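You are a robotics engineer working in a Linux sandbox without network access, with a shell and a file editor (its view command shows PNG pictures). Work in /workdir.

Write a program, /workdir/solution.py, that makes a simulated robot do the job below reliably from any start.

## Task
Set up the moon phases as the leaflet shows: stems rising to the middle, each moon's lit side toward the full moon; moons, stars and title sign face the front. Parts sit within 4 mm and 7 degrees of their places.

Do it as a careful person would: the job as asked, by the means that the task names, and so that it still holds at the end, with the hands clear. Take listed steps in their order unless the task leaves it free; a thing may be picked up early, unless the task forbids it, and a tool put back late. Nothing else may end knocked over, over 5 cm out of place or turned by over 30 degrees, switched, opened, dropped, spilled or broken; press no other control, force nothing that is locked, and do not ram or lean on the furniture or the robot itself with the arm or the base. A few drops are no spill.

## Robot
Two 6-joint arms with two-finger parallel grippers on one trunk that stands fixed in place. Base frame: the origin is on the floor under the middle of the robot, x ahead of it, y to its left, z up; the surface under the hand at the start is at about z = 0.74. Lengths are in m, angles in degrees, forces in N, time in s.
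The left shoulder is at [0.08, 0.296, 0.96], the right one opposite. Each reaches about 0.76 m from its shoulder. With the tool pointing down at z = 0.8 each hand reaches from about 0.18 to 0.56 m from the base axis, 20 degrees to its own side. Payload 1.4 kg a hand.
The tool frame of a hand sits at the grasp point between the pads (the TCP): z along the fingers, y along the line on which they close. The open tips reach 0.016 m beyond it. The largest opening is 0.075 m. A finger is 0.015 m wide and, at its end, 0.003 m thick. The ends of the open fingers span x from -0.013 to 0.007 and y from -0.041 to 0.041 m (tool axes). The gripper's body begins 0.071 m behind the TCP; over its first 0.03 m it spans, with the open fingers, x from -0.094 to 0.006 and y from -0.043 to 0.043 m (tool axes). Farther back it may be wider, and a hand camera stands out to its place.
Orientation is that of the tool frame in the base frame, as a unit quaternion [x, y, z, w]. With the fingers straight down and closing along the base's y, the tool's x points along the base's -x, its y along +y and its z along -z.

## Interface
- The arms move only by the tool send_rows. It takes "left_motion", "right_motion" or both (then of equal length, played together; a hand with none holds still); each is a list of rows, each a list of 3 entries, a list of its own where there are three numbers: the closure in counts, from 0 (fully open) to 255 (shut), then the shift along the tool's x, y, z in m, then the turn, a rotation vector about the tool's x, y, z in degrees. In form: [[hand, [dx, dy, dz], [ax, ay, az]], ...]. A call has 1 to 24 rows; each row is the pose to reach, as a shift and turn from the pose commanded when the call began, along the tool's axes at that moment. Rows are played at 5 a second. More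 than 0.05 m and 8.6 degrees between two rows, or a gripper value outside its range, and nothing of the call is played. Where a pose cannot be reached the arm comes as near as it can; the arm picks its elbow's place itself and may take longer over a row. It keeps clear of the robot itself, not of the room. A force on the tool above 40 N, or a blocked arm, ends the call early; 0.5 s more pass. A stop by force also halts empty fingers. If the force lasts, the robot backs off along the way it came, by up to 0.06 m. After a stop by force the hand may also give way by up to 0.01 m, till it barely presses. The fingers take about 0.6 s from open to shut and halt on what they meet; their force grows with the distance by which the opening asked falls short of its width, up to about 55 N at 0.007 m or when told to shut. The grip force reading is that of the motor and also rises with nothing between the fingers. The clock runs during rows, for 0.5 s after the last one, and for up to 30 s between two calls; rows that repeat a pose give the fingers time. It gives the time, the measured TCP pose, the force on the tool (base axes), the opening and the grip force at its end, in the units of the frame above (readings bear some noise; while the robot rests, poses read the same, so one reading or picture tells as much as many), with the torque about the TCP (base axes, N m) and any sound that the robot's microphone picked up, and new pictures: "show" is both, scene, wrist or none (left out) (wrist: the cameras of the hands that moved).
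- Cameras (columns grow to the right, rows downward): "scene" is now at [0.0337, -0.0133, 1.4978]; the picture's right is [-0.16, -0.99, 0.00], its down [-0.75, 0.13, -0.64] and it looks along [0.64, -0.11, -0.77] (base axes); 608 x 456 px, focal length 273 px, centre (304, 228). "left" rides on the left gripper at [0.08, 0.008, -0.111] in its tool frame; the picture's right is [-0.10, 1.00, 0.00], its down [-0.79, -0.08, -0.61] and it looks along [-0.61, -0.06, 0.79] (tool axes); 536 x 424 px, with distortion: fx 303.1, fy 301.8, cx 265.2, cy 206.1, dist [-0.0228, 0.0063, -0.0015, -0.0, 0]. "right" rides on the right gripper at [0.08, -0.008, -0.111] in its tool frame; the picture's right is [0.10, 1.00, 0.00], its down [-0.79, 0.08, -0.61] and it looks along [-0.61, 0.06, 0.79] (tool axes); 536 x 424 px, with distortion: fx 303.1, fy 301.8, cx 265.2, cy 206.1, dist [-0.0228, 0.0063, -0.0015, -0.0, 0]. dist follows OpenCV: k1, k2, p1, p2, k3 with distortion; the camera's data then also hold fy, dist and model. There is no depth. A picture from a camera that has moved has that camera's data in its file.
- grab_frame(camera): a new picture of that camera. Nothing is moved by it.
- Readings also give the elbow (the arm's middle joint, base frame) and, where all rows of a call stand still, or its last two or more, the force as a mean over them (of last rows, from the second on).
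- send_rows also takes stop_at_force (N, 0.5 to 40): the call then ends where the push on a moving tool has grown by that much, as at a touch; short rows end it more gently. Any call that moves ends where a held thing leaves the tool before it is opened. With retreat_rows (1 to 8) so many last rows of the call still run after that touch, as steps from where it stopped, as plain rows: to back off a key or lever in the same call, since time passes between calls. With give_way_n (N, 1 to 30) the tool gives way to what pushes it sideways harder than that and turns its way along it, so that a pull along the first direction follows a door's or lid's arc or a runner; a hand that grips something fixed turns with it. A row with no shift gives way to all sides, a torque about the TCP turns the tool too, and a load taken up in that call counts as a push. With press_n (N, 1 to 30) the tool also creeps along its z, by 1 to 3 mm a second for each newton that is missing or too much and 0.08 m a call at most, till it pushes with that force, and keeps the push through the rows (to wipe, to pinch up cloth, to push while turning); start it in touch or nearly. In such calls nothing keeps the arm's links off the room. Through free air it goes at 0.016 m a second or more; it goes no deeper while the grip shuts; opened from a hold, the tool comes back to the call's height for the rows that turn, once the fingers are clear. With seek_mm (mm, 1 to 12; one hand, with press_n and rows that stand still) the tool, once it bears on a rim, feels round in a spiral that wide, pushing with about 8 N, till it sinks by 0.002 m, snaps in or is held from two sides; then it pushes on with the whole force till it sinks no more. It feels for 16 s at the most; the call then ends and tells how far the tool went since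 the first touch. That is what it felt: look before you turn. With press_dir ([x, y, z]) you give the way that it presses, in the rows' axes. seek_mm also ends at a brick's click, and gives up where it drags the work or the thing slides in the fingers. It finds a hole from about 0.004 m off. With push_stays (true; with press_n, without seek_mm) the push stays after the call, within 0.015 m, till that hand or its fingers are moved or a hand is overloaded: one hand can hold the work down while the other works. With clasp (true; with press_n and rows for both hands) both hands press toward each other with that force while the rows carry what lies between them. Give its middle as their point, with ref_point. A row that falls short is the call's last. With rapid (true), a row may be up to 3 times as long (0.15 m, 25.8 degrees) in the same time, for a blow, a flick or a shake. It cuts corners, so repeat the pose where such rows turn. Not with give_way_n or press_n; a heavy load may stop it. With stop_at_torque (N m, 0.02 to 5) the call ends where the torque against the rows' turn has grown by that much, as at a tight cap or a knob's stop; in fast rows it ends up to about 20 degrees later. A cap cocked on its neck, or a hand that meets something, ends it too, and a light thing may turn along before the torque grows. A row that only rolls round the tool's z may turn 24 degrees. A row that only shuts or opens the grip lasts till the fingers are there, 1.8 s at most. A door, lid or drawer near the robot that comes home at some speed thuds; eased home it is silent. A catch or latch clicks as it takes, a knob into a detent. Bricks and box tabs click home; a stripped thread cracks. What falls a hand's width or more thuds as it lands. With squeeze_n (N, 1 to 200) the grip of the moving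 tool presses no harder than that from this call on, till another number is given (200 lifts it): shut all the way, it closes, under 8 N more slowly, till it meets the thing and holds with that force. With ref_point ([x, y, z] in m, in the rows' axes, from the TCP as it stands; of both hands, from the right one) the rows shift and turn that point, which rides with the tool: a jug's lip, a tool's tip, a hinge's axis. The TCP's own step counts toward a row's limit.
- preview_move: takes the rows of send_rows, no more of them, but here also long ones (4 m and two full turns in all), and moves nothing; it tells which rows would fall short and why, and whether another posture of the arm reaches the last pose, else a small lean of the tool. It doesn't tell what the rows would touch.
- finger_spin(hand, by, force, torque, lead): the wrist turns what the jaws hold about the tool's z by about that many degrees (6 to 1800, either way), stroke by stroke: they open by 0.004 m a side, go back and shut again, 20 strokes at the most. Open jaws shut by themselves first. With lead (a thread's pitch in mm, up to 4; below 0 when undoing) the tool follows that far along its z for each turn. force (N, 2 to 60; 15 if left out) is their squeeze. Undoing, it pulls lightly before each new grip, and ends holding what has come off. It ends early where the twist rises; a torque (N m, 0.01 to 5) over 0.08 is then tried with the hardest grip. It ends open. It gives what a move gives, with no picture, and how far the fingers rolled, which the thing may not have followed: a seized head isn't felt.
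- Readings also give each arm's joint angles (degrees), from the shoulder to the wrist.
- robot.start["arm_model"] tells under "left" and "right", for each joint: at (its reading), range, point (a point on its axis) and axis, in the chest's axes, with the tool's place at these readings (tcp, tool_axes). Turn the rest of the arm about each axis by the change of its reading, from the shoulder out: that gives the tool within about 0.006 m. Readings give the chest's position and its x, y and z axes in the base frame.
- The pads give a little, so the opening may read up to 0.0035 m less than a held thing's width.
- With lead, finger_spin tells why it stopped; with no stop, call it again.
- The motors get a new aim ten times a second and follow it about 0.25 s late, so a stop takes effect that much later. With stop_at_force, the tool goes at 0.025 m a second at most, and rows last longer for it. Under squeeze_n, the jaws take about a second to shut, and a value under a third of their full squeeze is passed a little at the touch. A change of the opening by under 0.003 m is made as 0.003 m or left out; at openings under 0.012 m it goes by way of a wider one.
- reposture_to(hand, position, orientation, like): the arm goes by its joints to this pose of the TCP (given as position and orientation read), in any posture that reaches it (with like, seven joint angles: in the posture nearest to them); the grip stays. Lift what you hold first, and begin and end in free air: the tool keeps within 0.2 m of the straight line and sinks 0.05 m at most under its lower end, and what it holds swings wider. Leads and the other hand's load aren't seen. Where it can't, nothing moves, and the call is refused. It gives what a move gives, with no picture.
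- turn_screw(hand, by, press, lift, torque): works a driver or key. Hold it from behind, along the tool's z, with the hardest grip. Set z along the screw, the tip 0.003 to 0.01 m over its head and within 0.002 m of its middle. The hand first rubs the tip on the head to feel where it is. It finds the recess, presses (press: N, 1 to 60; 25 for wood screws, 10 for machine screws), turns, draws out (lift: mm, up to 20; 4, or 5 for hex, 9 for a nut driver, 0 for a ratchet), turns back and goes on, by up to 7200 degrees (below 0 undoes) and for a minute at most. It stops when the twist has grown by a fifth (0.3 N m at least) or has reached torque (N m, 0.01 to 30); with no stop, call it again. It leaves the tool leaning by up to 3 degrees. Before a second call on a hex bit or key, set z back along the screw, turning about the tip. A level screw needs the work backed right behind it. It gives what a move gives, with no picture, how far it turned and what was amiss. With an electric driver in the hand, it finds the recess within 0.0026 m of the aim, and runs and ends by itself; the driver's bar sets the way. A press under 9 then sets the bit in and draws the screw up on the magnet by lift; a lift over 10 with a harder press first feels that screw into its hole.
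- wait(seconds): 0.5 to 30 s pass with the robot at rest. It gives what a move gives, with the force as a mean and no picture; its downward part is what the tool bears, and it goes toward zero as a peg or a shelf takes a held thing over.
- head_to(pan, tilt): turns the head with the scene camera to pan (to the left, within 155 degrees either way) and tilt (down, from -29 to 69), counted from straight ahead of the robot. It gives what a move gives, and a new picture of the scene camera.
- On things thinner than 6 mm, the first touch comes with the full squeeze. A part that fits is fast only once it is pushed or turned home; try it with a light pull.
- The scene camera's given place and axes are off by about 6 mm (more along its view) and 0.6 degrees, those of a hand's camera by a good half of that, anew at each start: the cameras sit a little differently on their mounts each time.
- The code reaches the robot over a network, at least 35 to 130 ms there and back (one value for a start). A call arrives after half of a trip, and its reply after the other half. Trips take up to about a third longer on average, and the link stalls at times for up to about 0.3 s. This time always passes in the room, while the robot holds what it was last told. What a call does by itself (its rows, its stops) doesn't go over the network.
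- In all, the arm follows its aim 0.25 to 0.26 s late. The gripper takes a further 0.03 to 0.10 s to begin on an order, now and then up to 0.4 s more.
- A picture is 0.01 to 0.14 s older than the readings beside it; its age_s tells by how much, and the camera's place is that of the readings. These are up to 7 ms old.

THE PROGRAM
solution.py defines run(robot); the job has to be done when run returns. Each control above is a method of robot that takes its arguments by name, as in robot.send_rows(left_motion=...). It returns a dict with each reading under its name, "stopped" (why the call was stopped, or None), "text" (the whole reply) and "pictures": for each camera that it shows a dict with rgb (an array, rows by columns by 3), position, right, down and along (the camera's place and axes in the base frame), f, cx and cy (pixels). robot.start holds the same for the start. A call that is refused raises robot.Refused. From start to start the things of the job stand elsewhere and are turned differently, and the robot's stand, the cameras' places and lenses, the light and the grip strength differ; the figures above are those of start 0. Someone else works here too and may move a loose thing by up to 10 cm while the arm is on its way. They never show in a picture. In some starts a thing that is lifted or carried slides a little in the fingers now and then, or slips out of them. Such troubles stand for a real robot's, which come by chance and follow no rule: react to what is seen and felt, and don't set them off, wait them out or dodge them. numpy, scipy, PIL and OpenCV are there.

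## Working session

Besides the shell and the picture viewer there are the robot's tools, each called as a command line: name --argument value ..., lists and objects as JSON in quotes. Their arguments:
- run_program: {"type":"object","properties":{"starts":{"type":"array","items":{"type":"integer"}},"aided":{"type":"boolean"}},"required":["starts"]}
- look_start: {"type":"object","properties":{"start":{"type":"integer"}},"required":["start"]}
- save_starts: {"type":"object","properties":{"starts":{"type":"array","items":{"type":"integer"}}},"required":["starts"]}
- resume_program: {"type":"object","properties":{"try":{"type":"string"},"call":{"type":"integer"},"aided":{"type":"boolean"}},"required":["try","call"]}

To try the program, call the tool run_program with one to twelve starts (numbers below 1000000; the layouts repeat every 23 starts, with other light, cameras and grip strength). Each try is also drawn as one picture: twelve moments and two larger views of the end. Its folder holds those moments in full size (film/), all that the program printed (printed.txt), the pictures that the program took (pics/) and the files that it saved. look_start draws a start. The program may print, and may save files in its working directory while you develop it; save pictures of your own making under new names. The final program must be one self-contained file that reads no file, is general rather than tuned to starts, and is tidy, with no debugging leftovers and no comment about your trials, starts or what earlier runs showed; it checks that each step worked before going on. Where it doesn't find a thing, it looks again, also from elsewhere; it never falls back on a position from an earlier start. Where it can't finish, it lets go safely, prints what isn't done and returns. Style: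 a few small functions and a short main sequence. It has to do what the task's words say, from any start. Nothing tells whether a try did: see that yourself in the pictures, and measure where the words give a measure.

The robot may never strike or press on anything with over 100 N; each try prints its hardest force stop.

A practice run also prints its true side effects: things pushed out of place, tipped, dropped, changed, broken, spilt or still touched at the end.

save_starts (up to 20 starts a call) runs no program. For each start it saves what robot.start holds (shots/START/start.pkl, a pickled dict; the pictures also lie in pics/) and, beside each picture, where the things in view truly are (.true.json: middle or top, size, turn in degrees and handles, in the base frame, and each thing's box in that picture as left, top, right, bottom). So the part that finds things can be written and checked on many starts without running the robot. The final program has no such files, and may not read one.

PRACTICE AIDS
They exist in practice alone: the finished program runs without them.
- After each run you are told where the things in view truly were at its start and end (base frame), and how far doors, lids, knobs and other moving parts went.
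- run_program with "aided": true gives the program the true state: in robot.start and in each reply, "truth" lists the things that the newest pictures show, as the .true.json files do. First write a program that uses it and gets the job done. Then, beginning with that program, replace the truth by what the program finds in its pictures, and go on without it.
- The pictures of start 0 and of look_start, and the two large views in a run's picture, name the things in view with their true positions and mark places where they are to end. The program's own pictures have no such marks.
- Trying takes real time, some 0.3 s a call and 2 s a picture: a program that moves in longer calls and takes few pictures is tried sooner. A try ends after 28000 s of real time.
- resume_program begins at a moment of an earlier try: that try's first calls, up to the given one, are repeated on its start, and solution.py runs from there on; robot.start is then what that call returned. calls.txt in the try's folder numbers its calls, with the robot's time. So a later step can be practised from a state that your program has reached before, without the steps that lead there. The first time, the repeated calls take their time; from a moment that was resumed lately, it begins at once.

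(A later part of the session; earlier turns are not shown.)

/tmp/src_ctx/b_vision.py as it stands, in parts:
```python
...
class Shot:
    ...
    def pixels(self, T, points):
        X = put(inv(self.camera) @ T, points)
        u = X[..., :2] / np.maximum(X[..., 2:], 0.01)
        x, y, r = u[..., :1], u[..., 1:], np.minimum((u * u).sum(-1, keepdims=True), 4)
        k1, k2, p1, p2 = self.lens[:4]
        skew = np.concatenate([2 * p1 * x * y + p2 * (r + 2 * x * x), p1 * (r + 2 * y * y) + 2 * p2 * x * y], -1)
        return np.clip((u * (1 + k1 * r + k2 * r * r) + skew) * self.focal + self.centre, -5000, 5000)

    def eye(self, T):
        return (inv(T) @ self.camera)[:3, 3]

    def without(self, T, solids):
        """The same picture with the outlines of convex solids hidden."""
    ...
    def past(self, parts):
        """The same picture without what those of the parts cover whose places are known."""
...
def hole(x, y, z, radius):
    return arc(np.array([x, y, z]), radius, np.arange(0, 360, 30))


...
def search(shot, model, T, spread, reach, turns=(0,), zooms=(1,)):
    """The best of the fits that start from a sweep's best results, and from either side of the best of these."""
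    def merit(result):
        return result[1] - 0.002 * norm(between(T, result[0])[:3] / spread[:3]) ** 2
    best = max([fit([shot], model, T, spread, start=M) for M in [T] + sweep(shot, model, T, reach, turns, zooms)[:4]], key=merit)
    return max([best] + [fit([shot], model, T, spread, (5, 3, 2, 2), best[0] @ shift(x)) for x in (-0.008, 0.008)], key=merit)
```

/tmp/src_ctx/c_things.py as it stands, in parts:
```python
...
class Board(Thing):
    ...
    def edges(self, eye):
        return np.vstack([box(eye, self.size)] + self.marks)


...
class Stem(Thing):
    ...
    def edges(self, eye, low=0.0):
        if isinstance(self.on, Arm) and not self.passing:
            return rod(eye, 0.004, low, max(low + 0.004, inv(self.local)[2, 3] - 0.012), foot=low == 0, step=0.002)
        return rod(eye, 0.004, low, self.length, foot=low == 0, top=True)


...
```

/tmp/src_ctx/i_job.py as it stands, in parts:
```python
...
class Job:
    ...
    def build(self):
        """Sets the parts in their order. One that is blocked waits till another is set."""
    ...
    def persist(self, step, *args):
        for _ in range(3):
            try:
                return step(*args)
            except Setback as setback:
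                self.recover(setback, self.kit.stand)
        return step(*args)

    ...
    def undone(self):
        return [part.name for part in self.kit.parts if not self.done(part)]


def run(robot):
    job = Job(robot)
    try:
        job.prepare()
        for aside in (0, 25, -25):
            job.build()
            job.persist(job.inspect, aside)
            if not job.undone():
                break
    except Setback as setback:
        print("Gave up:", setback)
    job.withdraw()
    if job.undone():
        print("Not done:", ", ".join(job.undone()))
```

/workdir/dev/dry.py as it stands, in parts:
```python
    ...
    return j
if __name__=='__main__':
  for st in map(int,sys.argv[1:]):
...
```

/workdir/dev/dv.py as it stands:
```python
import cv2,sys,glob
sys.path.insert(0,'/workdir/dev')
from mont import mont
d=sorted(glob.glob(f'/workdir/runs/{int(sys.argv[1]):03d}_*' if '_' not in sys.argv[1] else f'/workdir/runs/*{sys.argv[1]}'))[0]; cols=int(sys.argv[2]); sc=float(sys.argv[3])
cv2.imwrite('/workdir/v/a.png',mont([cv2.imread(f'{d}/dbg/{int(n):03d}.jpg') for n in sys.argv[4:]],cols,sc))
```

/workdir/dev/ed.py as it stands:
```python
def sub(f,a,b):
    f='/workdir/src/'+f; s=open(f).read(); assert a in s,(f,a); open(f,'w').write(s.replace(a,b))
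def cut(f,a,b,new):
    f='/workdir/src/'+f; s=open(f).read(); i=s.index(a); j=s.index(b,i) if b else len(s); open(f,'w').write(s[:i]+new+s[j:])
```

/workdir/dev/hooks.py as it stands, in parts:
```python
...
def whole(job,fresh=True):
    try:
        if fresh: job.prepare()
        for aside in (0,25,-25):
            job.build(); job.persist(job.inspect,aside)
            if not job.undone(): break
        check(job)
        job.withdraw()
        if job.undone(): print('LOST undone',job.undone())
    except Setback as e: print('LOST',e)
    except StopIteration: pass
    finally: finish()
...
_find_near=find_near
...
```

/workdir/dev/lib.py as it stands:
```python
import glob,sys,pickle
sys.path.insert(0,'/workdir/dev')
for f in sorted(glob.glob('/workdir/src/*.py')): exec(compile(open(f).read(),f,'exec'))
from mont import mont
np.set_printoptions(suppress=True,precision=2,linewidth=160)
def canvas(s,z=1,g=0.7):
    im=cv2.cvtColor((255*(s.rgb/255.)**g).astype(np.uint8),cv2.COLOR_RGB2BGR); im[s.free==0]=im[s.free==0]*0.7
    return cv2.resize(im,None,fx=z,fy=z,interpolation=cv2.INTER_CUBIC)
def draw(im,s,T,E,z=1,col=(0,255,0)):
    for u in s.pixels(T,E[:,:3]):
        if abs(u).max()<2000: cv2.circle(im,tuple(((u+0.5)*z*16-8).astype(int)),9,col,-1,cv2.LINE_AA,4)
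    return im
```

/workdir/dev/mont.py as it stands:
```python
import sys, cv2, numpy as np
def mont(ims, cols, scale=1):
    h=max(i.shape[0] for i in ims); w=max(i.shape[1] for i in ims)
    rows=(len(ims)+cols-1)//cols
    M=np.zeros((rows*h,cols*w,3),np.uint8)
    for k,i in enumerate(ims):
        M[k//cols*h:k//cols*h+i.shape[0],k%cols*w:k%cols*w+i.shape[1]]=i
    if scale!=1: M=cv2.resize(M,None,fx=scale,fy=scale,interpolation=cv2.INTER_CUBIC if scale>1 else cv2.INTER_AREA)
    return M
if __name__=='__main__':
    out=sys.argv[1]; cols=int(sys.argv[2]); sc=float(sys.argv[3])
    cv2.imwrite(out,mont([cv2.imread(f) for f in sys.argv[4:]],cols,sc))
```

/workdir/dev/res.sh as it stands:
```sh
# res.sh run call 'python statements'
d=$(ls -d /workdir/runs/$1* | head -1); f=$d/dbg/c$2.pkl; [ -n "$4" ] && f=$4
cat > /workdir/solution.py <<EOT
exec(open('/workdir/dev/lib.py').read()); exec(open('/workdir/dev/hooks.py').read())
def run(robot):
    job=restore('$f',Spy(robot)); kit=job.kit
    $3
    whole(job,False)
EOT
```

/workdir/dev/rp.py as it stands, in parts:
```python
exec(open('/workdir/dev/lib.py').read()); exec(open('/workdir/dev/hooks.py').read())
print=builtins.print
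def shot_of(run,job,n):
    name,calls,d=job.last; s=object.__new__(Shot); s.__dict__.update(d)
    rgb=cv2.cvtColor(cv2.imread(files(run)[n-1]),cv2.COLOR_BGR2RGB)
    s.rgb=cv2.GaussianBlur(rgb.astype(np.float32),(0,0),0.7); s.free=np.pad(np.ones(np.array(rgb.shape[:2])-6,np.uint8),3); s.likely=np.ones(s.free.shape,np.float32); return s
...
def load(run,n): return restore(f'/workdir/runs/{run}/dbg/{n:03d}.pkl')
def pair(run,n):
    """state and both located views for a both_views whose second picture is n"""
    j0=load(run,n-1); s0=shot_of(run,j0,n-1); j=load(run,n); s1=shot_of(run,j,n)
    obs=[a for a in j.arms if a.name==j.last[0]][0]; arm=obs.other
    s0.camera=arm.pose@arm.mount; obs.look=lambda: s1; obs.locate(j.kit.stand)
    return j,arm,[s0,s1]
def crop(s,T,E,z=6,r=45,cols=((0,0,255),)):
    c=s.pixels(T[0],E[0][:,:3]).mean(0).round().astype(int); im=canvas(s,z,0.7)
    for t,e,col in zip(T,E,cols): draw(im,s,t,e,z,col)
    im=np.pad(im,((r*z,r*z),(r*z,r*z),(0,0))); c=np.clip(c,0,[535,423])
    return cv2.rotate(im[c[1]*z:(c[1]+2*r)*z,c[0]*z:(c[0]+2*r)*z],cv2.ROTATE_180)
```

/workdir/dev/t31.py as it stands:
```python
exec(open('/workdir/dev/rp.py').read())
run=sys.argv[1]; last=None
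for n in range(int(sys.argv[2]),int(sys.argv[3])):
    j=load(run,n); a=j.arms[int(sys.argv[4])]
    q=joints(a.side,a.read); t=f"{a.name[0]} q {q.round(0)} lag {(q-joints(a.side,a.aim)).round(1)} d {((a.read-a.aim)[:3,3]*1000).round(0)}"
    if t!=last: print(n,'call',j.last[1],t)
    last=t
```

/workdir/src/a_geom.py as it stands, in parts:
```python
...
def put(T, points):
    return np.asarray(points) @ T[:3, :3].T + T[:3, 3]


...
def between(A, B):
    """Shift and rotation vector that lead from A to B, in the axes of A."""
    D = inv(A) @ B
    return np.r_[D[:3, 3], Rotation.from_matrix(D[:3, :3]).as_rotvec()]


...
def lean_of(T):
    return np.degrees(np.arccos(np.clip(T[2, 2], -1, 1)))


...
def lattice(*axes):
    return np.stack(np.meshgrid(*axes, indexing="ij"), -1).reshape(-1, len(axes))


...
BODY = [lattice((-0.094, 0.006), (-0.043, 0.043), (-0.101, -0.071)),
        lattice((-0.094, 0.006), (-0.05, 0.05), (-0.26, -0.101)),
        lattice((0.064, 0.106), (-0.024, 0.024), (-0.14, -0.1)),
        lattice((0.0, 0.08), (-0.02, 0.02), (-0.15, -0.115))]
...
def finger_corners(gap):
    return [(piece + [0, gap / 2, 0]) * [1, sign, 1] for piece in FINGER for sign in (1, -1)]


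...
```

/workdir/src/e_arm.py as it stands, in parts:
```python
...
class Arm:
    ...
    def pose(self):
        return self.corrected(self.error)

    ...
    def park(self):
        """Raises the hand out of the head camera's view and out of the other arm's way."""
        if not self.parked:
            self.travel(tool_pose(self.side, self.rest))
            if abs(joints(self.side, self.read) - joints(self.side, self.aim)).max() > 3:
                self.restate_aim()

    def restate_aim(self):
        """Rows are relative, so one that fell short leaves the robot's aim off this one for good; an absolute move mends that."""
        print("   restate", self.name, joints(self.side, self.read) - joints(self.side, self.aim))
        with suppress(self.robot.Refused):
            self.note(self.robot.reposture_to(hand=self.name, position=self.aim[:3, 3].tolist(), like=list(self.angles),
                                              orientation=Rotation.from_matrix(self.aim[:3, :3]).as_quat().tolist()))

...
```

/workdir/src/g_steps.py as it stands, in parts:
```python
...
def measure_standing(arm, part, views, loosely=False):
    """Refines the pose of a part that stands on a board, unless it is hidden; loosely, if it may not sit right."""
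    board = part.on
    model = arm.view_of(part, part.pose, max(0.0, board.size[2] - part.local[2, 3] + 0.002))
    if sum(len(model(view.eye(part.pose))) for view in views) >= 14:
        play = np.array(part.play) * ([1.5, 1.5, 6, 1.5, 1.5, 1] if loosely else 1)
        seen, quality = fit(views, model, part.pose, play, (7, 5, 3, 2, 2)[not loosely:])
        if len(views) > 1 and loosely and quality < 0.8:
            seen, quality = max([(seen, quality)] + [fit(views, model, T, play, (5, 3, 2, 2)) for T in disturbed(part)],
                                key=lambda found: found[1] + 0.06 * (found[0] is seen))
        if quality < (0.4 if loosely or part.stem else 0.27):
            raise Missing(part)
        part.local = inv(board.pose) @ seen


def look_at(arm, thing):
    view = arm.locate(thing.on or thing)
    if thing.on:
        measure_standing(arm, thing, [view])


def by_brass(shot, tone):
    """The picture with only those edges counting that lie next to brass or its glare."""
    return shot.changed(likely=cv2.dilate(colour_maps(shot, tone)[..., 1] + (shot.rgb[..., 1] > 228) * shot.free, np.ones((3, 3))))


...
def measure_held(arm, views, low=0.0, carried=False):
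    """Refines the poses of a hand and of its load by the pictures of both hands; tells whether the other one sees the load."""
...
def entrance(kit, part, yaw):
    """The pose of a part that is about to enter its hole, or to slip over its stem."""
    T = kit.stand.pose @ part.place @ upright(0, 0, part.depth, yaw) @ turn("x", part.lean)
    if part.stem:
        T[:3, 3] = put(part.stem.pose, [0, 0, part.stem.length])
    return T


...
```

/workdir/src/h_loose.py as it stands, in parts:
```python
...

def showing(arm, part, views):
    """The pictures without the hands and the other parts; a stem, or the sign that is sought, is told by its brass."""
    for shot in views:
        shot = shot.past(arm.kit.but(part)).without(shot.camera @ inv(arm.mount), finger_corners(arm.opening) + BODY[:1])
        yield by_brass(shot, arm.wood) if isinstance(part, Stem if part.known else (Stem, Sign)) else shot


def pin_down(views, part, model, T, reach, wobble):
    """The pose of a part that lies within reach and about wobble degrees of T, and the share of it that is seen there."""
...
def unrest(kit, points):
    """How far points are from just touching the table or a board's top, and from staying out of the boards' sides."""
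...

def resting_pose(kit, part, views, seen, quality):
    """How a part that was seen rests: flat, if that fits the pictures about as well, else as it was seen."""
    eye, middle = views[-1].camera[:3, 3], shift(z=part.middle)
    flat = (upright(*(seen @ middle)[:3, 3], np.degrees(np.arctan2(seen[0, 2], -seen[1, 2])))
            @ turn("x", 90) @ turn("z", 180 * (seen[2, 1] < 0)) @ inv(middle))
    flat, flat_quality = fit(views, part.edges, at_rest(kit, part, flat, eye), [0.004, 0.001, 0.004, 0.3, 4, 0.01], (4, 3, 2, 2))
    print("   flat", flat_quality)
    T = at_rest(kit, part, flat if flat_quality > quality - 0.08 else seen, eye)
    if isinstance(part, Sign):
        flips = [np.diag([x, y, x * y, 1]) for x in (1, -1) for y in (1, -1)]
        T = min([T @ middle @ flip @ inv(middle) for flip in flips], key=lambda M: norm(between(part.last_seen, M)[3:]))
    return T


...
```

View /workdir/v/a.png

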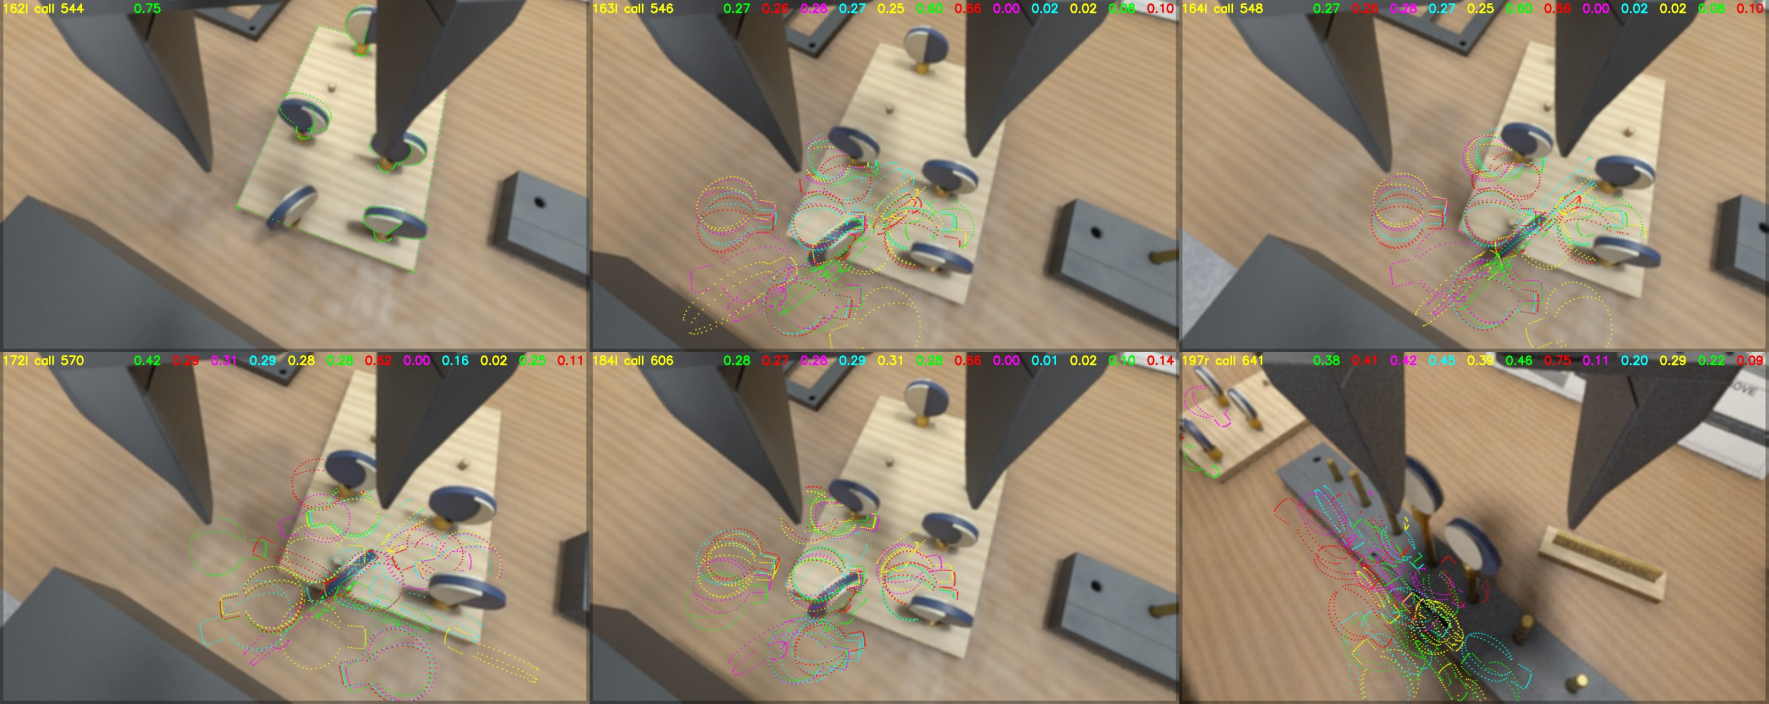

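```bash
cd /workdir && python dev/dv.py 067_start237 3 0.55 161 182 199; sed -n '895,935p' runs/067_start245/dbg/log.txt | grep -v " q 0\.[6-9]\|merits" | sed 's/  */ /g; s/\(\.[0-9][0-9]\)[0-9]*/\1/g' | cut -c1-110;  python dev/t31.py 067_start245 300 420 1 | awk 'NR%12==0' | cut -c1-120
```

```text
PART 1170 14 star
star right 0.00 tilt 35 [-0. 0. 0.05] 0 0.24
 [313] r grasp [-5.5 0.7 32.4 0.9 -0.3 -1.9]
 [314] r grasp [-0.4 3.6 -1.7 -1.6 0.3 -1.3]
 [315] r grasp [ 0.3 -0.8 0.9 -0.1 0.1 -0.6]
 opening 0.00
 [316] r in hand [ 0.2 0.4 0.3 0.5 -0. -1.2]
 place 80
 [319] r hand [0.53 0.77 0.68] 60.0 [ 0. -0.1 -0.4 -0.2 0.1 -0. ]
 TRUE star [-0.2 1.1 0.1] tilt 3 vs 3.9
 [319] r align [ 1.4 0.7 10. -2.1 -3.4 -0.5]
 [321] r hand [0.68 0.74 0.66] 90.0 [-0.7 -0.5 -0.3 -0.4 0.7 0.2]
 TRUE star [625.2 -66.7 -27.6] tilt 0 vs 0.5
 [321] r align [-1.1 -0.2 2.6 0.4 0.4 0.2]
 [323] r hand [0.68 0.71 0.62] 85.0 [-0.8 -0.6 0. -0.5 0.9 0.2]
 TRUE star [624.6 -67.2 -24.4] tilt 0 vs 0.2
 [323] r align [-0.4 -0.9 -0.6 -0.2 -0.1 0.1]
 [325] r hand [0.69 0.75 0.72] 90.0 [ 0.4 0.3 -0. 0.3 -0.7 -0. ]
 TRUE star [625.5 -67. -25.7] tilt 0 vs 0.7
 [325] r align [-0.4 -0.2 0.7 -0.2 -0.6 0. ]
 [325] r sink 0.00 [-0.4 -0.2 3.7 -0.2 -0.6 0. ]
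 [325] r sink 0.00 [ 0.2 0.8 3.2 -0.2 -0.8 0.1]
 [325] r sink 0.00 [ 0.9 2. 2.5 0.1 -0.9 0.1]
315 call 1186 r q [-6. 45. 86. 46. 31. 84.] lag [ 0.6 -1.8  2.6 -1.8 -0.1  1.3] d [-1.  5.  3.]
338 call 1273 r q [61. 64. 40. 57. 24. 57.] lag [ 0.5  1.5 -2.6  0.5  0.9  0.6] d [ 1.  6. -0.]
362 call 1374 r q [62. 64. 44. 54. 25. 57.] lag [ 0.6  1.7 -3.3  1.5  1.1  0.9] d [0. 6. 1.]
387 call 1484 r q [62. 64. 43. 54. 24. 57.] lag [ 0.7  1.7 -3.   1.1  1.2  0.9] d [-1.  6. -1.]
415 call 1587 r q [-24.  27. 108.  29.  -9. -20.] lag [ 0.1 -1.7  2.9 -2.1 -0.9  0.6] d [-4.  6. -0.]
```

View /workdir/v/a.png

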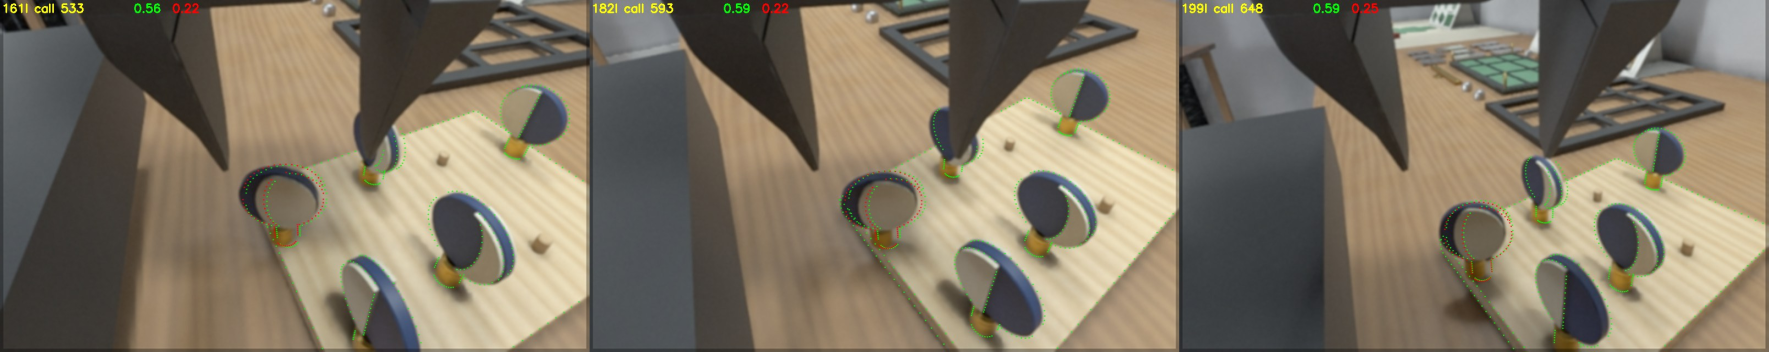

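```bash
cd /workdir && sed -n '/^def search/,/^def \|^$/p' src/b_vision.py; sed -n '932,1030p' runs/067_start245/dbg/log.txt | grep -v " q 0\.[6-9]\|merits\|TRUE\| hand " | sed 's/  */ /g; s/\(\.[0-9][0-9][0-9][0-9]\)[0-9]*/\1/g' | cut -c1-110 | head -60; python dev/dv.py 067_start245 4 0.42 324 325 334 335
```

```text
def search(shot, model, T, spread, reach, turns=(0,), zooms=(1,)):
    """The best of the fits that start from a sweep's best results, and from either side of the best of these."""
    def merit(result):
        return result[1] - 0.002 * norm(between(T, result[0])[:3] / spread[:3]) ** 2
    best = max([fit([shot], model, T, spread, start=M) for M in [T] + sweep(shot, model, T, reach, turns, zooms)[:4]], key=merit)
    return max([best] + [fit([shot], model, T, spread, (5, 3, 2, 2), best[0] @ shift(x)) for x in (-0.008, 0.008)], key=merit)
 [325] r align [-0.4 -0.2 0.7 -0.2 -0.6 0. ]
 [325] r sink 0.0000 [-0.4 -0.2 3.7 -0.2 -0.6 0. ]
 [325] r sink 0.0020 [ 0.2 0.8 3.2 -0.2 -0.8 0.1]
 [325] r sink 0.0038 [ 0.9 2. 2.5 0.1 -0.9 0.1]
 [325] r sink 0.0047 [ 1.2 2.2 0.9 0.4 -1. 0.2]
 [325] r sink 0.0070 [ 1.3 2. 0.7 0.3 -1. 0. ]
 [327] r align [ 0.9 1.4 10.8 0.7 -0.6 0.3]
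 [329] r align [ 0.3 -0.7 0.3 -0.6 -0.3 -0.3]
 [329] r sink 0.0000 [ 0.3 -0.7 3.3 -0.6 -0.3 -0.3]
 [329] r sink -0.0001 [ 0.6 -1. 0.8 -0.7 -0.3 -0.4]
 [329] r sink 0.0020 [ 0.7 0.1 0.3 -0.6 -0.4 -0.2]
 [329] r sink 0.0044 [ 0.5 0.3 0.2 -0.6 -0.4 -0.2]
 [329] r sink 0.0067 [ 0.6 0.3 0. -0.6 -0.4 -0.2]
 [331] r align [ 0.9 0.3 13.2 -0.6 -0.4 -0.4]
 [333] r align [-0.5 -1.5 0.4 -0.2 0.4 0.2]
 [335] r align [-1. -0.2 1.5 -0.1 0.2 0.6]
 [337] r align [ 0.5 -0.1 0.2 0.1 0.4 0.2]
 [337] r sink 0.0000 [ 0.5 -0.1 3.2 0.1 0.4 0.2]
 [337] r sink 0.0023 [1.5 0.3 3. 0.2 0.3 0.2]
 [337] r sink 0.0021 [0.7 0.2 0.3 0.1 0.3 0.1]
 [337] r sink 0.0047 [0.6 0.5 0.4 0.2 0.3 0.2]
 [337] r sink 0.0067 [ 0.4 0.7 -0.1 0.3 0.1 0.2]
 [339] r align [-0.4 0.2 12.5 0.2 0.3 0. ]
 [341] r align [-2. -0.5 -2.2 -0.5 0.2 0.5]
 [343] r align [ 1. -0.3 0.8 0.1 -1.4 -0. ]
 [345] r align [ 1.1 0.4 1.7 0.2 -0.4 0.3]
 [347] r align [-1. -0.2 0.1 0.1 0.2 0.1]
 [347] r sink 0.0000 [ 0.3 0.2 2.6 -0.2 0. 0.1]
 [347] r sink 0.0001 [-0.4 0.3 0.2 0. -0. 0.2]
 [347] r sink 0.0023 [-0.4 0.3 -0.1 0. -0.1 0.2]
 [347] r sink 0.0043 [-0.3 0.1 -0.6 0. -0.1 0.2]
 [347] r sink 0.0066 [-0.3 0.3 -0.8 0.1 -0.1 0.2]
 [349] r align [ 2.2 0.2 12.2 0.2 0.1 -0.2]
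 [351] r align [ 0.2 -1.6 -2.5 -1. 1.2 0.1]
```

View /workdir/v/a.png

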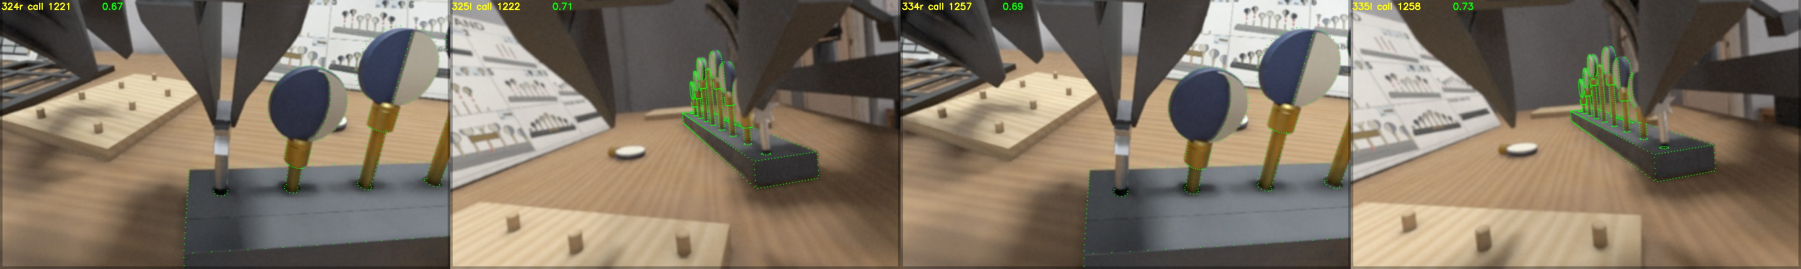

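```bash
cd /workdir && cat > dev/t32.py <<'E'
exec(open('/workdir/dev/rp.py').read())
from mont import mont
run=sys.argv[1]; ims=[]
for n in map(int,sys.argv[2:]):
    j,arm,views=pair(run,n); p=arm.held; measure_held(arm,views)
    ent=entrance(j.kit,p,0)
    print(n,((p.pose-ent)[:3,3]*1000).round(1))
    for s in views:
        E=p.edges(s.eye(p.pose)); E=E[E[:,2]<0.03]; H=hole(0,0,0,0.0043)
        ims.append(crop(s,[ent,p.pose],[H,E],z=7,r=32,cols=((0,255,0),(0,0,255))))
cv2.imwrite('/workdir/v/a.png',mont(ims,4,1))
E
python dev/t32.py 067_start245 329 337 347 377 2>&1 | grep -v "merits\| q \|hand"; sed -n '1114,1262p' runs/067_start245/dbg/log.txt | grep "place\|seated\|stands\|TRUE star \[-\?[0-9]\.\|TRUE star \[ " | cut -c1-100
```

```text
329 [ 0.4 -0.7  3.3]
337 [ 0.5 -0.1  3.2]
347 [-0.  -0.2  3.1]
Traceback (most recent call last):
  File "/workdir/dev/t32.py", line 5, in <module>
    j,arm,views=pair(run,n); p=arm.held; measure_held(arm,views)
                                         ~~~~~~~~~~~~^^^^^^^^^^^
  File "<string>", line 152, in measure_held
  File "/workdir/src/g_steps.py", line 68, in measure_held
    fits = [fit_held(arm, *pair, low)]
            ~~~~~~~~^^^^^^^^^^^^^^^^^
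  File "/workdir/src/g_steps.py", line 43, in fit_held
    to_part, to_stand, model = inv(pads) @ part.pose, inv(pads) @ stand.pose, arm.view_of(part, pads, low)
                                           ^^^^^^^^^
AttributeError: 'NoneType' object has no attribute 'pose'
   place 80
  [404] r seated [ -0.2   0.3 -12.1   0.1   0.3   0.5]
  [406] r stands [-0.2 -0.1  0.2  1.2 -1.5 80.8]
  [413] l stands [ 0.   0.1  0.4  0.1 -0.7  1. ]
```

View /workdir/v/a.png

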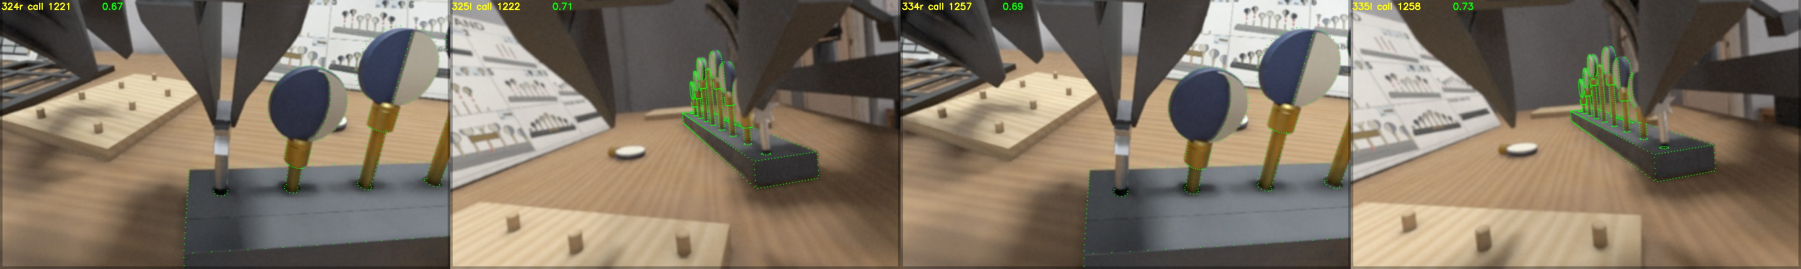

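```bash
cd /workdir && python dev/t32.py 067_start245 329 347 2>&1 | grep -v "merits\| q \|hand"; sed -n '1114,1262p' runs/067_start245/dbg/log.txt | grep "sink 0.00[5-9]\|sink 0.0000\|seated" | sed 's/  */ /g'| cut -c1-100
```

```text
329 [ 0.4 -0.7  3.3]
347 [-0.  -0.2  3.1]
 [378] r sink 0.0000 [ 0. 0.2 2.9 -0.3 -0.4 -0.1]
 [378] r sink 0.0055 [ 1. 1.6 0.9 0.1 -0.5 -0.1]
 [378] r sink 0.0081 [ 0.9 1.8 1.1 0.3 -0.6 -0. ]
 [382] r sink 0.0000 [ 0.3 -0.7 3.3 -0.4 -0. -0.1]
 [382] r sink 0.0072 [ 0.7 0.4 0.5 -0. -0.2 -0.1]
 [388] r sink 0.0000 [ 0.1 -0.1 2.3 -0.4 -0.3 -0.1]
 [388] r sink 0.0060 [-0.1 -0.4 -1.7 -0.4 -0.3 -0.1]
 [388] r sink 0.0086 [-0.1 0.3 -1.6 -0.2 -0.3 0.1]
 [398] r sink 0.0000 [-0.2 -0.2 0.7 -0.1 0.3 0.2]
 [398] r sink 0.0067 [ 1. 1.5 -0.1 0.4 -0. 0.4]
 [402] r sink 0.0000 [ 0.5 -0.2 2.9 -0.5 0.5 -0.4]
 [402] r sink 0.0073 [ -0.7 0.1 -11.8 -0.1 0.5 0.1]
 [404] r seated [ -0.2 0.3 -12.1 0.1 0.3 0.5]
```

View /workdir/v/a.png

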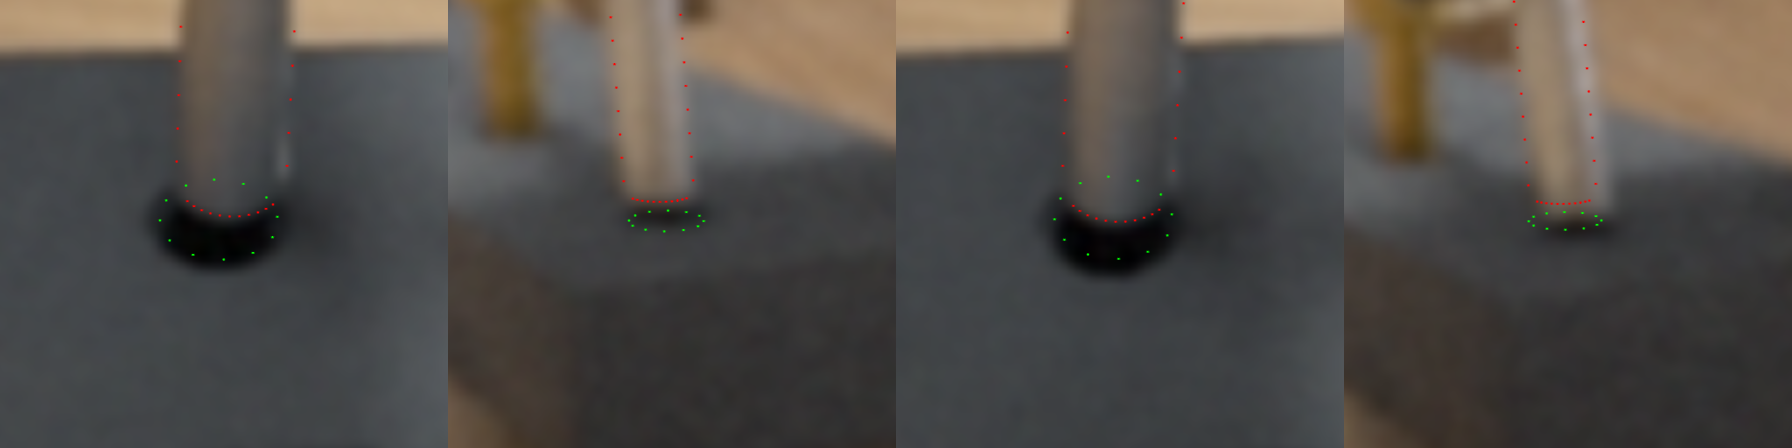

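```bash
cd /workdir && python - <<'E'
exec(open('dev/ed.py').read())
sub('e_arm.py','.max() > 3:\n                self.restate_aim()','.max() > 2:\n                self.restate_aim()')
sub('g_steps.py','''        if quality < (0.4 if loosely or part.stem else 0.27):
''','''        if quality < 0.4 and board is arm.kit.moon_rack:
            seen, quality = search(views[0], model, part.pose, play * [2, 2, 1, 1, 1, 1], 14)
        if quality < (0.4 if loosely or part.stem else 0.27):
''')
sub('i_job.py','''        for aside in (0, 25, -25):
            job.build()
            job.persist(job.inspect, aside)
            if not job.undone():
                break
''','''        job.build()
        for aside in (0, 25, -25, 0):
            job.persist(job.inspect, aside)
            if not job.undone():
                break
            job.build()
''')
s=open('dev/hooks.py').read()
s=s.replace('''        for aside in (0,25,-25):
            job.build(); job.persist(job.inspect,aside)
            if not job.undone(): break
''','''        job.build()
        for aside in (0,25,-25,0):
            job.persist(job.inspect,aside)
            if not job.undone(): break
            job.build()
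''')
open('dev/hooks.py','w').write(s)
E
cat > dev/t33.py <<'E'
exec(open('/workdir/dev/rp.py').read())
run='067_start237'
for n in (161,182,199):
    j=load(run,n); s=shot_of(run,j,n); arm=j.arms[0]; arm.look=lambda: s; m=j.kit.moons[2]; was=m.pose
    try: look_at(arm,m); print(n,(between(was,m.pose)*[1000,1000,1000,57,57,57]).round(1), m.pose[:3,3]*1000)
    except Missing: print(n,'missing')
j=load(run,208); print(j.kit.moons[2].pose[:3,3]*1000)
E
python dev/t33.py
```

```text
  [0] l moon rack q 0.56 [ 5.8 -0.9  0.3  0.3  0.1 -0.5]
161 [-4.2  0.7  0.   0.9 -1.1 -6.8] [246.19 315.18 754.  ]
  [0] l moon rack q 0.59 [-0.3 -0.9  0.8 -0.3 -0.2  0.4]
182 [-4.6  0.4 -0.   0.8 -0.1 -3.6] [245.75 315.75 753.96]
  [0] l moon rack q 0.59 [-0.7  1.5  0.4 -0.4 -0.3  0.2]
199 [-4.7  0.5 -0.   1.  -0.4 -4.6] [245.64 315.7  753.95]
[249.58 312.43 753.99]
```

```bash
cd /workdir && cat dev/t26.py; sed -n '/^def find_edges/,/^def adjust/p' src/b_vision.py; sed -n '/^class Shot/,/^def /p' src/b_vision.py
```

```text
exec(open('/workdir/dev/rp.py').read())
import re
def replay(run,line):
    L=open(f'/workdir/runs/{run}/dbg/log.txt').read().split('\n')
    i=line-1; k=i
    while not L[k].startswith('PART'): k-=1
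    idx=int(L[k].split()[2]); n=int(re.search(r'\[(\d+)\]',L[i-1]).group(1))
    at=np.array([float(v) for v in re.search(r'\[([^\]]*)\]',L[i]).group(1).split()])/1000
    nxt=[int(m.group(1)) for l in L[i:] for m in [re.match(r'  \[(\d+)\]',l)] if m][0]
    views=[]
    for m in range(n+1,min(nxt,n+4)):
        j=load(run,m); views.append(shot_of(run,j,m))
    arm=[a for a in j.arms if a.name==j.last[0]][0]; part=j.kit.parts[idx]
    g=globals(); g['look_from']=lambda *a,**k:None; g['locate_near']=lambda *a:None; g['glances']=lambda a:views; arm.other.park=lambda:None
    out=[]
    def ch(v,p,T,_c=CH):
        c=_c(v,p,T); out.append(round(c,2)); return c
    g['chance']=ch; g['print']=lambda *a:out.append(a) if 'found' in a[0] else None
    _find_near(arm,part,np.r_[at[:2],max(at[2]-0.02,0.752)],0)
    builtins.print(run,line,re.sub(' +',' ',L[i])[:60],'->',round(out[-1][2],2),out[-1][3].round(),out[:-1])
CH=chance
for run,lines in (('060_start12',(6,24)),('059_start21',(217,)),('059_start3',(57,)),('059_start12',(228,260))):
    for l in lines: replay(run,l)
def find_edges(shot, T, edges, reach):
    """For each model point the picture's edge next to it: its pixel, normal and weight, and what is in view."""
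    at, along, across = edge_pixels(shot, T, edges)
    offsets = span(-reach - 1.5, reach + 1.5, 0.5)
    strip = at[:, None] + offsets[:, None] * across[:, None]
    profile = sum(sample(shot.rgb, strip + k * along[:, None]) for k in (-1.2, 0, 1.2)) / 3
    slope = norm((profile[:, 4:] - profile[:, :-4]) / (profile.mean(1, keepdims=True) + 12), axis=2) / 2
    offsets, middle = offsets[3:-3], slope[:, 1:-1]
    peaks = (middle >= slope[:, :-2]) & (middle > slope[:, 2:]) & (sample(shot.likely, strip[:, 3:-3]) > 0.5)
    merit = peaks * np.minimum(middle, 0.25) * np.exp(-(offsets / reach) ** 2)
    rows, best = np.arange(len(edges)), merit.argmax(1)
    a, b, c = (slope[rows, best + k] for k in range(3))
    offset = offsets[best] + np.clip(0.25 * (a - c) / np.minimum(a - 2 * b + c, -1e-9), -0.5, 0.5)
    in_view = sample(shot.free, at[:, None])[:, 0] > 0
    weight = in_view * (merit.max(1) > 0) * np.clip((b - 0.025) / 0.06, 0, 1)
    return at + offset[:, None] * across, across, weight, in_view


def adjust(terms, spread, x, expected=0, reaches=(8, 5, 3, 2, 2)):
class Shot:
    """A picture with its camera's pose. free marks the pixels that nothing known hides, likely those where edges count."""

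    def __init__(self, picture):
        axes = np.c_[picture["right"], picture["down"], picture["along"]]
        self.camera = pose(Rotation.from_matrix(axes), picture["position"])
        self.focal = np.array([picture["f"], picture.get("fy", picture["f"])])
        self.centre = np.array([picture["cx"], picture["cy"]])
        self.lens = picture.get("dist", np.zeros(5))
        self.rgb = cv2.GaussianBlur(picture["rgb"].astype(np.float32), (0, 0), 0.7)
        self.free = np.pad(np.ones(np.array(self.rgb.shape[:2]) - 6, np.uint8), 3)
        self.likely = np.ones(self.free.shape, np.float32)

    def changed(self, **changes):
        other = object.__new__(Shot)
        other.__dict__.update(self.__dict__, **changes)
        return other

    def pixels(self, T, points):
        X = put(inv(self.camera) @ T, points)
        u = X[..., :2] / np.maximum(X[..., 2:], 0.01)
        x, y, r = u[..., :1], u[..., 1:], np.minimum((u * u).sum(-1, keepdims=True), 4)
        k1, k2, p1, p2 = self.lens[:4]
        skew = np.concatenate([2 * p1 * x * y + p2 * (r + 2 * x * x), p1 * (r + 2 * y * y) + 2 * p2 * x * y], -1)
        return np.clip((u * (1 + k1 * r + k2 * r * r) + skew) * self.focal + self.centre, -5000, 5000)

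    def eye(self, T):
        return (inv(T) @ self.camera)[:3, 3]

    def without(self, T, solids):
        """The same picture with the outlines of convex solids hidden."""
        other = self.changed(free=self.free.copy())
        for solid in solids:
            if put(inv(self.camera) @ T, solid)[:, 2].min() < 0.005:
                continue
            outline = cv2.convexHull(self.pixels(T, solid).round().astype(np.int32))
            cv2.fillConvexPoly(other.free, outline, 0)
            cv2.polylines(other.free, [outline], True, 0, 6)
        return other

    def past(self, parts):
        """The same picture without what those of the parts cover whose places are known."""
        shot = self
        for part in parts:
            if part.known:
                shot = shot.without(part.pose, part.solids)
        return shot


def sample(image, pixels):
```

```bash
cd /workdir && cat > dev/t34.py <<'E'
exec(open('/workdir/dev/rp.py').read())
import re,time
print=lambda *a,**k:None
def groups(run,call):
    L=open(f'/workdir/runs/{run}/dbg/log.txt').read().split('\n')
    i=[k for k,l in enumerate(L) if l.startswith(f'PART {call} ')][0]; idx=int(L[i].split()[2]); out=[]; ns=[]
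    n0=None
    for l in L[i+1:]:
        if l.startswith(('PART','   at rest')): break
        m=re.match(r'  \[(\d+)\] [lr] .* q ',l)
        if m: n0=int(m.group(1))
        if l.startswith('   found'):
            spot=np.array([float(v) for v in re.findall(r'\[([^\]]*)\]',l)[1].split()])/1000; out.append((n0,spot))
    return idx,out
def replay(run,call,brass=True):
    idx,G_=groups(run,call); g=globals(); res=[]
    for n,spot in G_:
        views=[]
        for m in range(n+1,n+4):
            j=load(run,m); views.append(shot_of(run,j,m))
        arm=[a for a in j.arms if a.name==j.last[0]][0]; part=j.kit.parts[idx]
        g['look_from']=lambda *a,**k:None; g['locate_near']=lambda *a:None; g['glances']=lambda a:views; arm.other.park=lambda:None
        g['by_brass']=BB if brass else lambda s,t:s
        got=[]; g['resting_pose']=lambda kit,part,v,seen,q:(got.extend([v,seen]),seen)[1]
        q,on,T=_find_near(arm,part,spot,0)
        if got: res.append((q,got[1],got[0]))
    return j,part,res
BB=by_brass
if __name__=='__main__':
  for brass in (True,False):
    j,part,res=replay('067_start246',int(sys.argv[1]),brass); allv=sum([r[2] for r in res],[])
    for q,T,v in res:
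        t=time.time(); S,Q=pin_down(allv,part,part.edges,T,0.012,4)
        builtins.print(brass,'%.2f'%q,(put(T,[0,0,part.middle])*1000).round(),'-> %.2f'%Q,(put(S,[0,0,part.middle])*1000).round(),'lean %.0f unrest %.1f'%(lean_of(S),1000*unrest(j.kit,put(S,part.points))),'%.0fs'%(time.time()-t))
E
python dev/t34.py 1133
```

```text
True 0.33 [424.  91. 748.] -> 0.18 [425.  91. 746.] lean 93 unrest 7.1 2s
True 0.29 [397.  80. 746.] -> 0.24 [397.  80. 750.] lean 74 unrest 33.5 2s
True 0.45 [397.  87. 787.] -> 0.12 [392.  79. 771.] lean 106 unrest 1.7 2s
True 0.15 [406. -54. 795.] -> 0.02 [395. -57. 805.] lean 47 unrest 34.1 2s
True 0.47 [400.  81. 741.] -> 0.24 [397.  81. 749.] lean 75 unrest 33.5 2s
True 0.74 [395.  77. 759.] -> 0.21 [395.  83. 755.] lean 77 unrest 19.5 2s
False 0.93 [425.  91. 746.] -> 0.57 [424.  91. 748.] lean 72 unrest 8.7 2s
False 0.79 [430.  80. 745.] -> 0.58 [424.  91. 748.] lean 70 unrest 9.2 2s
False 0.68 [325. -39. 754.] -> 0.62 [325. -41. 751.] lean 1 unrest 10.4 2s
False 0.49 [325. -45. 756.] -> 0.62 [325. -41. 751.] lean 1 unrest 10.4 2s
False 0.73 [427.  92. 744.] -> 0.57 [424.  91. 747.] lean 66 unrest 10.7 2s
False 0.72 [474.   3. 756.] -> 0.53 [474.   3. 756.] lean 106 unrest 1.0 2s
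```

```bash
cd /workdir && python - <<'E'
exec(open('dev/ed.py').read())
sub('h_loose.py','''    """The pictures without the hands and the other parts; a stem, or the sign that is sought, is told by its brass."""
    for shot in views:
        shot = shot.past(arm.kit.but(part)).without(shot.camera @ inv(arm.mount), finger_corners(arm.opening) + BODY[:1])
        yield by_brass(shot, arm.wood) if isinstance(part, Stem if part.known else (Stem, Sign)) else shot
''','''    """The pictures without the hands and the other parts. A stem's edges lie next to brass; the sign's do so or are no board's."""
    for shot in views:
        shot = shot.past(arm.kit.but(part)).without(shot.camera @ inv(arm.mount), finger_corners(arm.opening) + BODY[:1])
        brassy = by_brass(shot, arm.wood)
        if isinstance(part, Sign):
            brassy.likely = np.maximum(brassy.likely, off_boards(arm.kit, shot))
        yield brassy if isinstance(part, (Stem, Sign)) else shot
''')
sub('h_loose.py','''def showing(arm, part, views):''','''def off_boards(kit, shot):
    """Marks the pixels that lie away from the edges of the boards."""
    away = np.ones(shot.free.shape, np.float32)
    for board in kit.boards:
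        for pixel in shot.pixels(board.pose, board.edges(shot.eye(board.pose))[:, :3]).round().astype(int):
            cv2.circle(away, pixel.tolist(), 10 if board is kit.block else 6, 0, -1)
    return away


def showing(arm, part, views):''')
E
sed -n '/^def box/,/^def /p' src/a_geom.py src/b_vision.py | head -20; cat > dev/t35.py <<'E'
__name__='x'; exec(open('/workdir/dev/t34.py').read())
for run,calls in eval(sys.argv[1]):
  for c in calls:
    j,part,res=replay(run,c)
    builtins.print(run,c,' | '.join('%.2f %s %.0f u%.0f'%(q,(put(T,[0,0,part.middle])*1000).round().astype(int),lean_of(T),1000*unrest(j.kit,put(T,part.points))) for q,T,v in res))
E
grep "^PART 1[0-9][0-9][0-9] 16\|^PART 2" runs/067_start246/dbg/log.txt | awk '{printf "%s ",$2}'; grep -h "TRUE title" runs/067_start246/dbg/log.txt | uniq -c; (python dev/t35.py "[('067_start246',(1133,1222,1348))]" & python dev/t35.py "[('067_start246',(1451,1599,1653))]"; wait)
```

```text
def box(eye, size, step=0.005):
    """The visible edges of a box that stands on z = 0, but for the foot of a face that is seen edge on."""
    x, y, z = size[0] / 2, size[1] / 2, size[2]
    corners, ahead = [(-x, -y), (x, -y), (x, y), (-x, y)], [-y - eye[1], eye[0] - x, eye[1] - y, -x - eye[0]]
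    edges = []
    for i in range(4):
        a, b = corners[i], corners[(i + 1) % 4]
        spacing = step * (norm(np.subtract(a, b)) / 0.15) ** 0.5
        foot = line([*a, 0], [*b, 0], spacing)
        apart = z * ahead[i] / np.hypot(ahead[i], eye[2]) / norm(foot[:, :3] - eye, axis=1)
        edges += [line([*a, z], [*b, z], spacing), foot[apart > 0.015]]
        if max(ahead[i], ahead[i - 1]) > 0:
            edges.append(line([*a, 0], [*a, z], step))
    return np.vstack(edges)


def rod(eye, radius, low, high, foot=False, top=False, step=0.003):
230 277 1095 1133 1222 1348 1451 1599 1653 1793 1869 1969 2037 2138 2239 2309 2422 2534 2589 2751 2861 2972       2       TRUE title sign [432.  92. 750.] 88
      6       TRUE title sign [426.  90. 750.] 88
     47       TRUE title sign [421.  85. 742.] 90
067_start246 1451 0.35 [470   4 740] 48 u21 | 0.36 [417  89 743] 48 u12 | 0.40 [414  41 797] 90 u33 | 0.39 [ 290 -143  733] 84 u14 | 0.39 [439 -19 741] 80 u10 | 0.70 [460  -2 764] 101 u6 | 0.31 [ 287 -149  752] 84 u6 | 0.44 [460   6 749] 97 u16 | 0.76 [417  88 743] 87 u10 | 0.51 [419  88 745] 81 u8 | 0.38 [333 -70 778] 13 u12
067_start246 1599 0.34 [452  -7 763] 97 u7 | 0.37 [374  84 763] 83 u12
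067_start246 1653 0.58 [469 -27 758] 111 u2 | 0.43 [456 -37 738] 133 u32 | 0.42 [328 -48 782] 4 u1 | 0.48 [449 -51 746] 88 u4 | 0.49 [463 -36 738] 44 u14 | 0.38 [ 288 -147  745] 102 u4 | 0.32 [335 -44 757] 10 u35
067_start246 1133 0.77 [425  91 745] 82 u10 | 0.67 [428  84 742] 99 u13 | 0.39 [465  11 749] 5 u17 | 0.35 [ 292 -115  728] 80 u18 | 0.68 [426  91 746] 94 u10 | 0.72 [472   8 744] 7 u23
067_start246 1222 0.43 [441 -24 746] 103 u0 | 0.64 [418  89 746] 91 u8 | 0.44 [431  54 756] 100 u1 | 0.37 [408  44 805] 93 u38 | 0.42 [337 -34 759] 12 u21 | 0.45 [457  12 736] 110 u25 | 0.34 [355  56 753] 105 u30 | 0.52 [451  17 752] 100 u6 | 0.30 [329 -30 768] 2 u19 | 0.34 [ 287 -157  760] 77 u12
067_start246 1348 0.46 [437 -26 752] 97 u6 | 0.59 [417  88 746] 87 u11 | 0.28 [463  18 744] 10 u26 | 0.39 [ 290 -142  730] 79 u16 | 0.40 [456   7 745] 104 u12 | 0.31 [403   8 780] 61 u14 | 0.13 [335 -39 774] 5 u8 | 0.35 [ 287 -151  763] 90 u20
```

```bash
cd /workdir && python - <<'E'
exec(open('dev/ed.py').read())
cut('h_loose.py','def off_boards','def showing','''def off_boards(kit, shot):
    """Marks the pixels that lie away from the slotted block and from the edges of the other boards."""
    away = shot.without(kit.block.pose, [lattice((-0.063, 0.063), (-0.019, 0.019), (0, 0.016))]).free
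    for board in kit.boards:
        for pixel in shot.pixels(board.pose, board.edges(shot.eye(board.pose))[:, :3]).round().astype(int):
            cv2.circle(away, pixel.tolist(), 6, 0, -1)
    return away


''')
E
(python dev/t35.py "[('067_start246',(1133,1222))]" & python dev/t35.py "[('067_start246',(1451,1653))]"; wait); bash dev/res.sh 067_start246 1133 "pass"
```

```text
067_start246 1133 0.77 [425  91 745] 94 u9 | 0.65 [430  82 742] 98 u14 | 0.28 [341  52 778] 2 u3 | 0.36 [ 290 -130  734] 86 u12 | 0.67 [427  92 743] 78 u12 | 0.42 [423  84 759] 92 u15
067_start246 1222 0.41 [453 -18 731] 14 u31 | 0.71 [418  89 747] 88 u4 | 0.61 [409  98 760] 74 u11 | 0.28 [328 -50 774] 6 u11 | 0.42 [337 -34 759] 12 u21 | 0.56 [440 -14 733] 78 u13 | 0.34 [356  54 751] 105 u29 | 0.49 [424  71 753] 93 u5 | 0.30 [329 -30 768] 2 u19 | 0.34 [ 287 -157  760] 77 u12
067_start246 1451 0.37 [449 -16 747] 134 u20 | 0.59 [423  77 747] 88 u10 | 0.22 [325 -49 781] 5 u3 | 0.39 [ 289 -147  734] 87 u15 | 0.39 [441 -14 737] 94 u14 | 0.57 [427  68 746] 96 u14 | 0.30 [ 287 -149  752] 85 u6 | 0.55 [441 -16 744] 86 u11 | 0.81 [416  88 745] 88 u6 | 0.52 [419  88 745] 82 u8 | 0.37 [333 -71 778] 13 u12
067_start246 1653 0.40 [431 -26 770] 138 u12 | 0.43 [456 -37 738] 133 u32 | 0.41 [328 -48 782] 4 u1 | 0.48 [449 -51 746] 88 u4 | 0.57 [464 -36 738] 49 u14 | 0.38 [ 288 -147  745] 102 u4 | 0.33 [335 -44 757] 10 u35
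```

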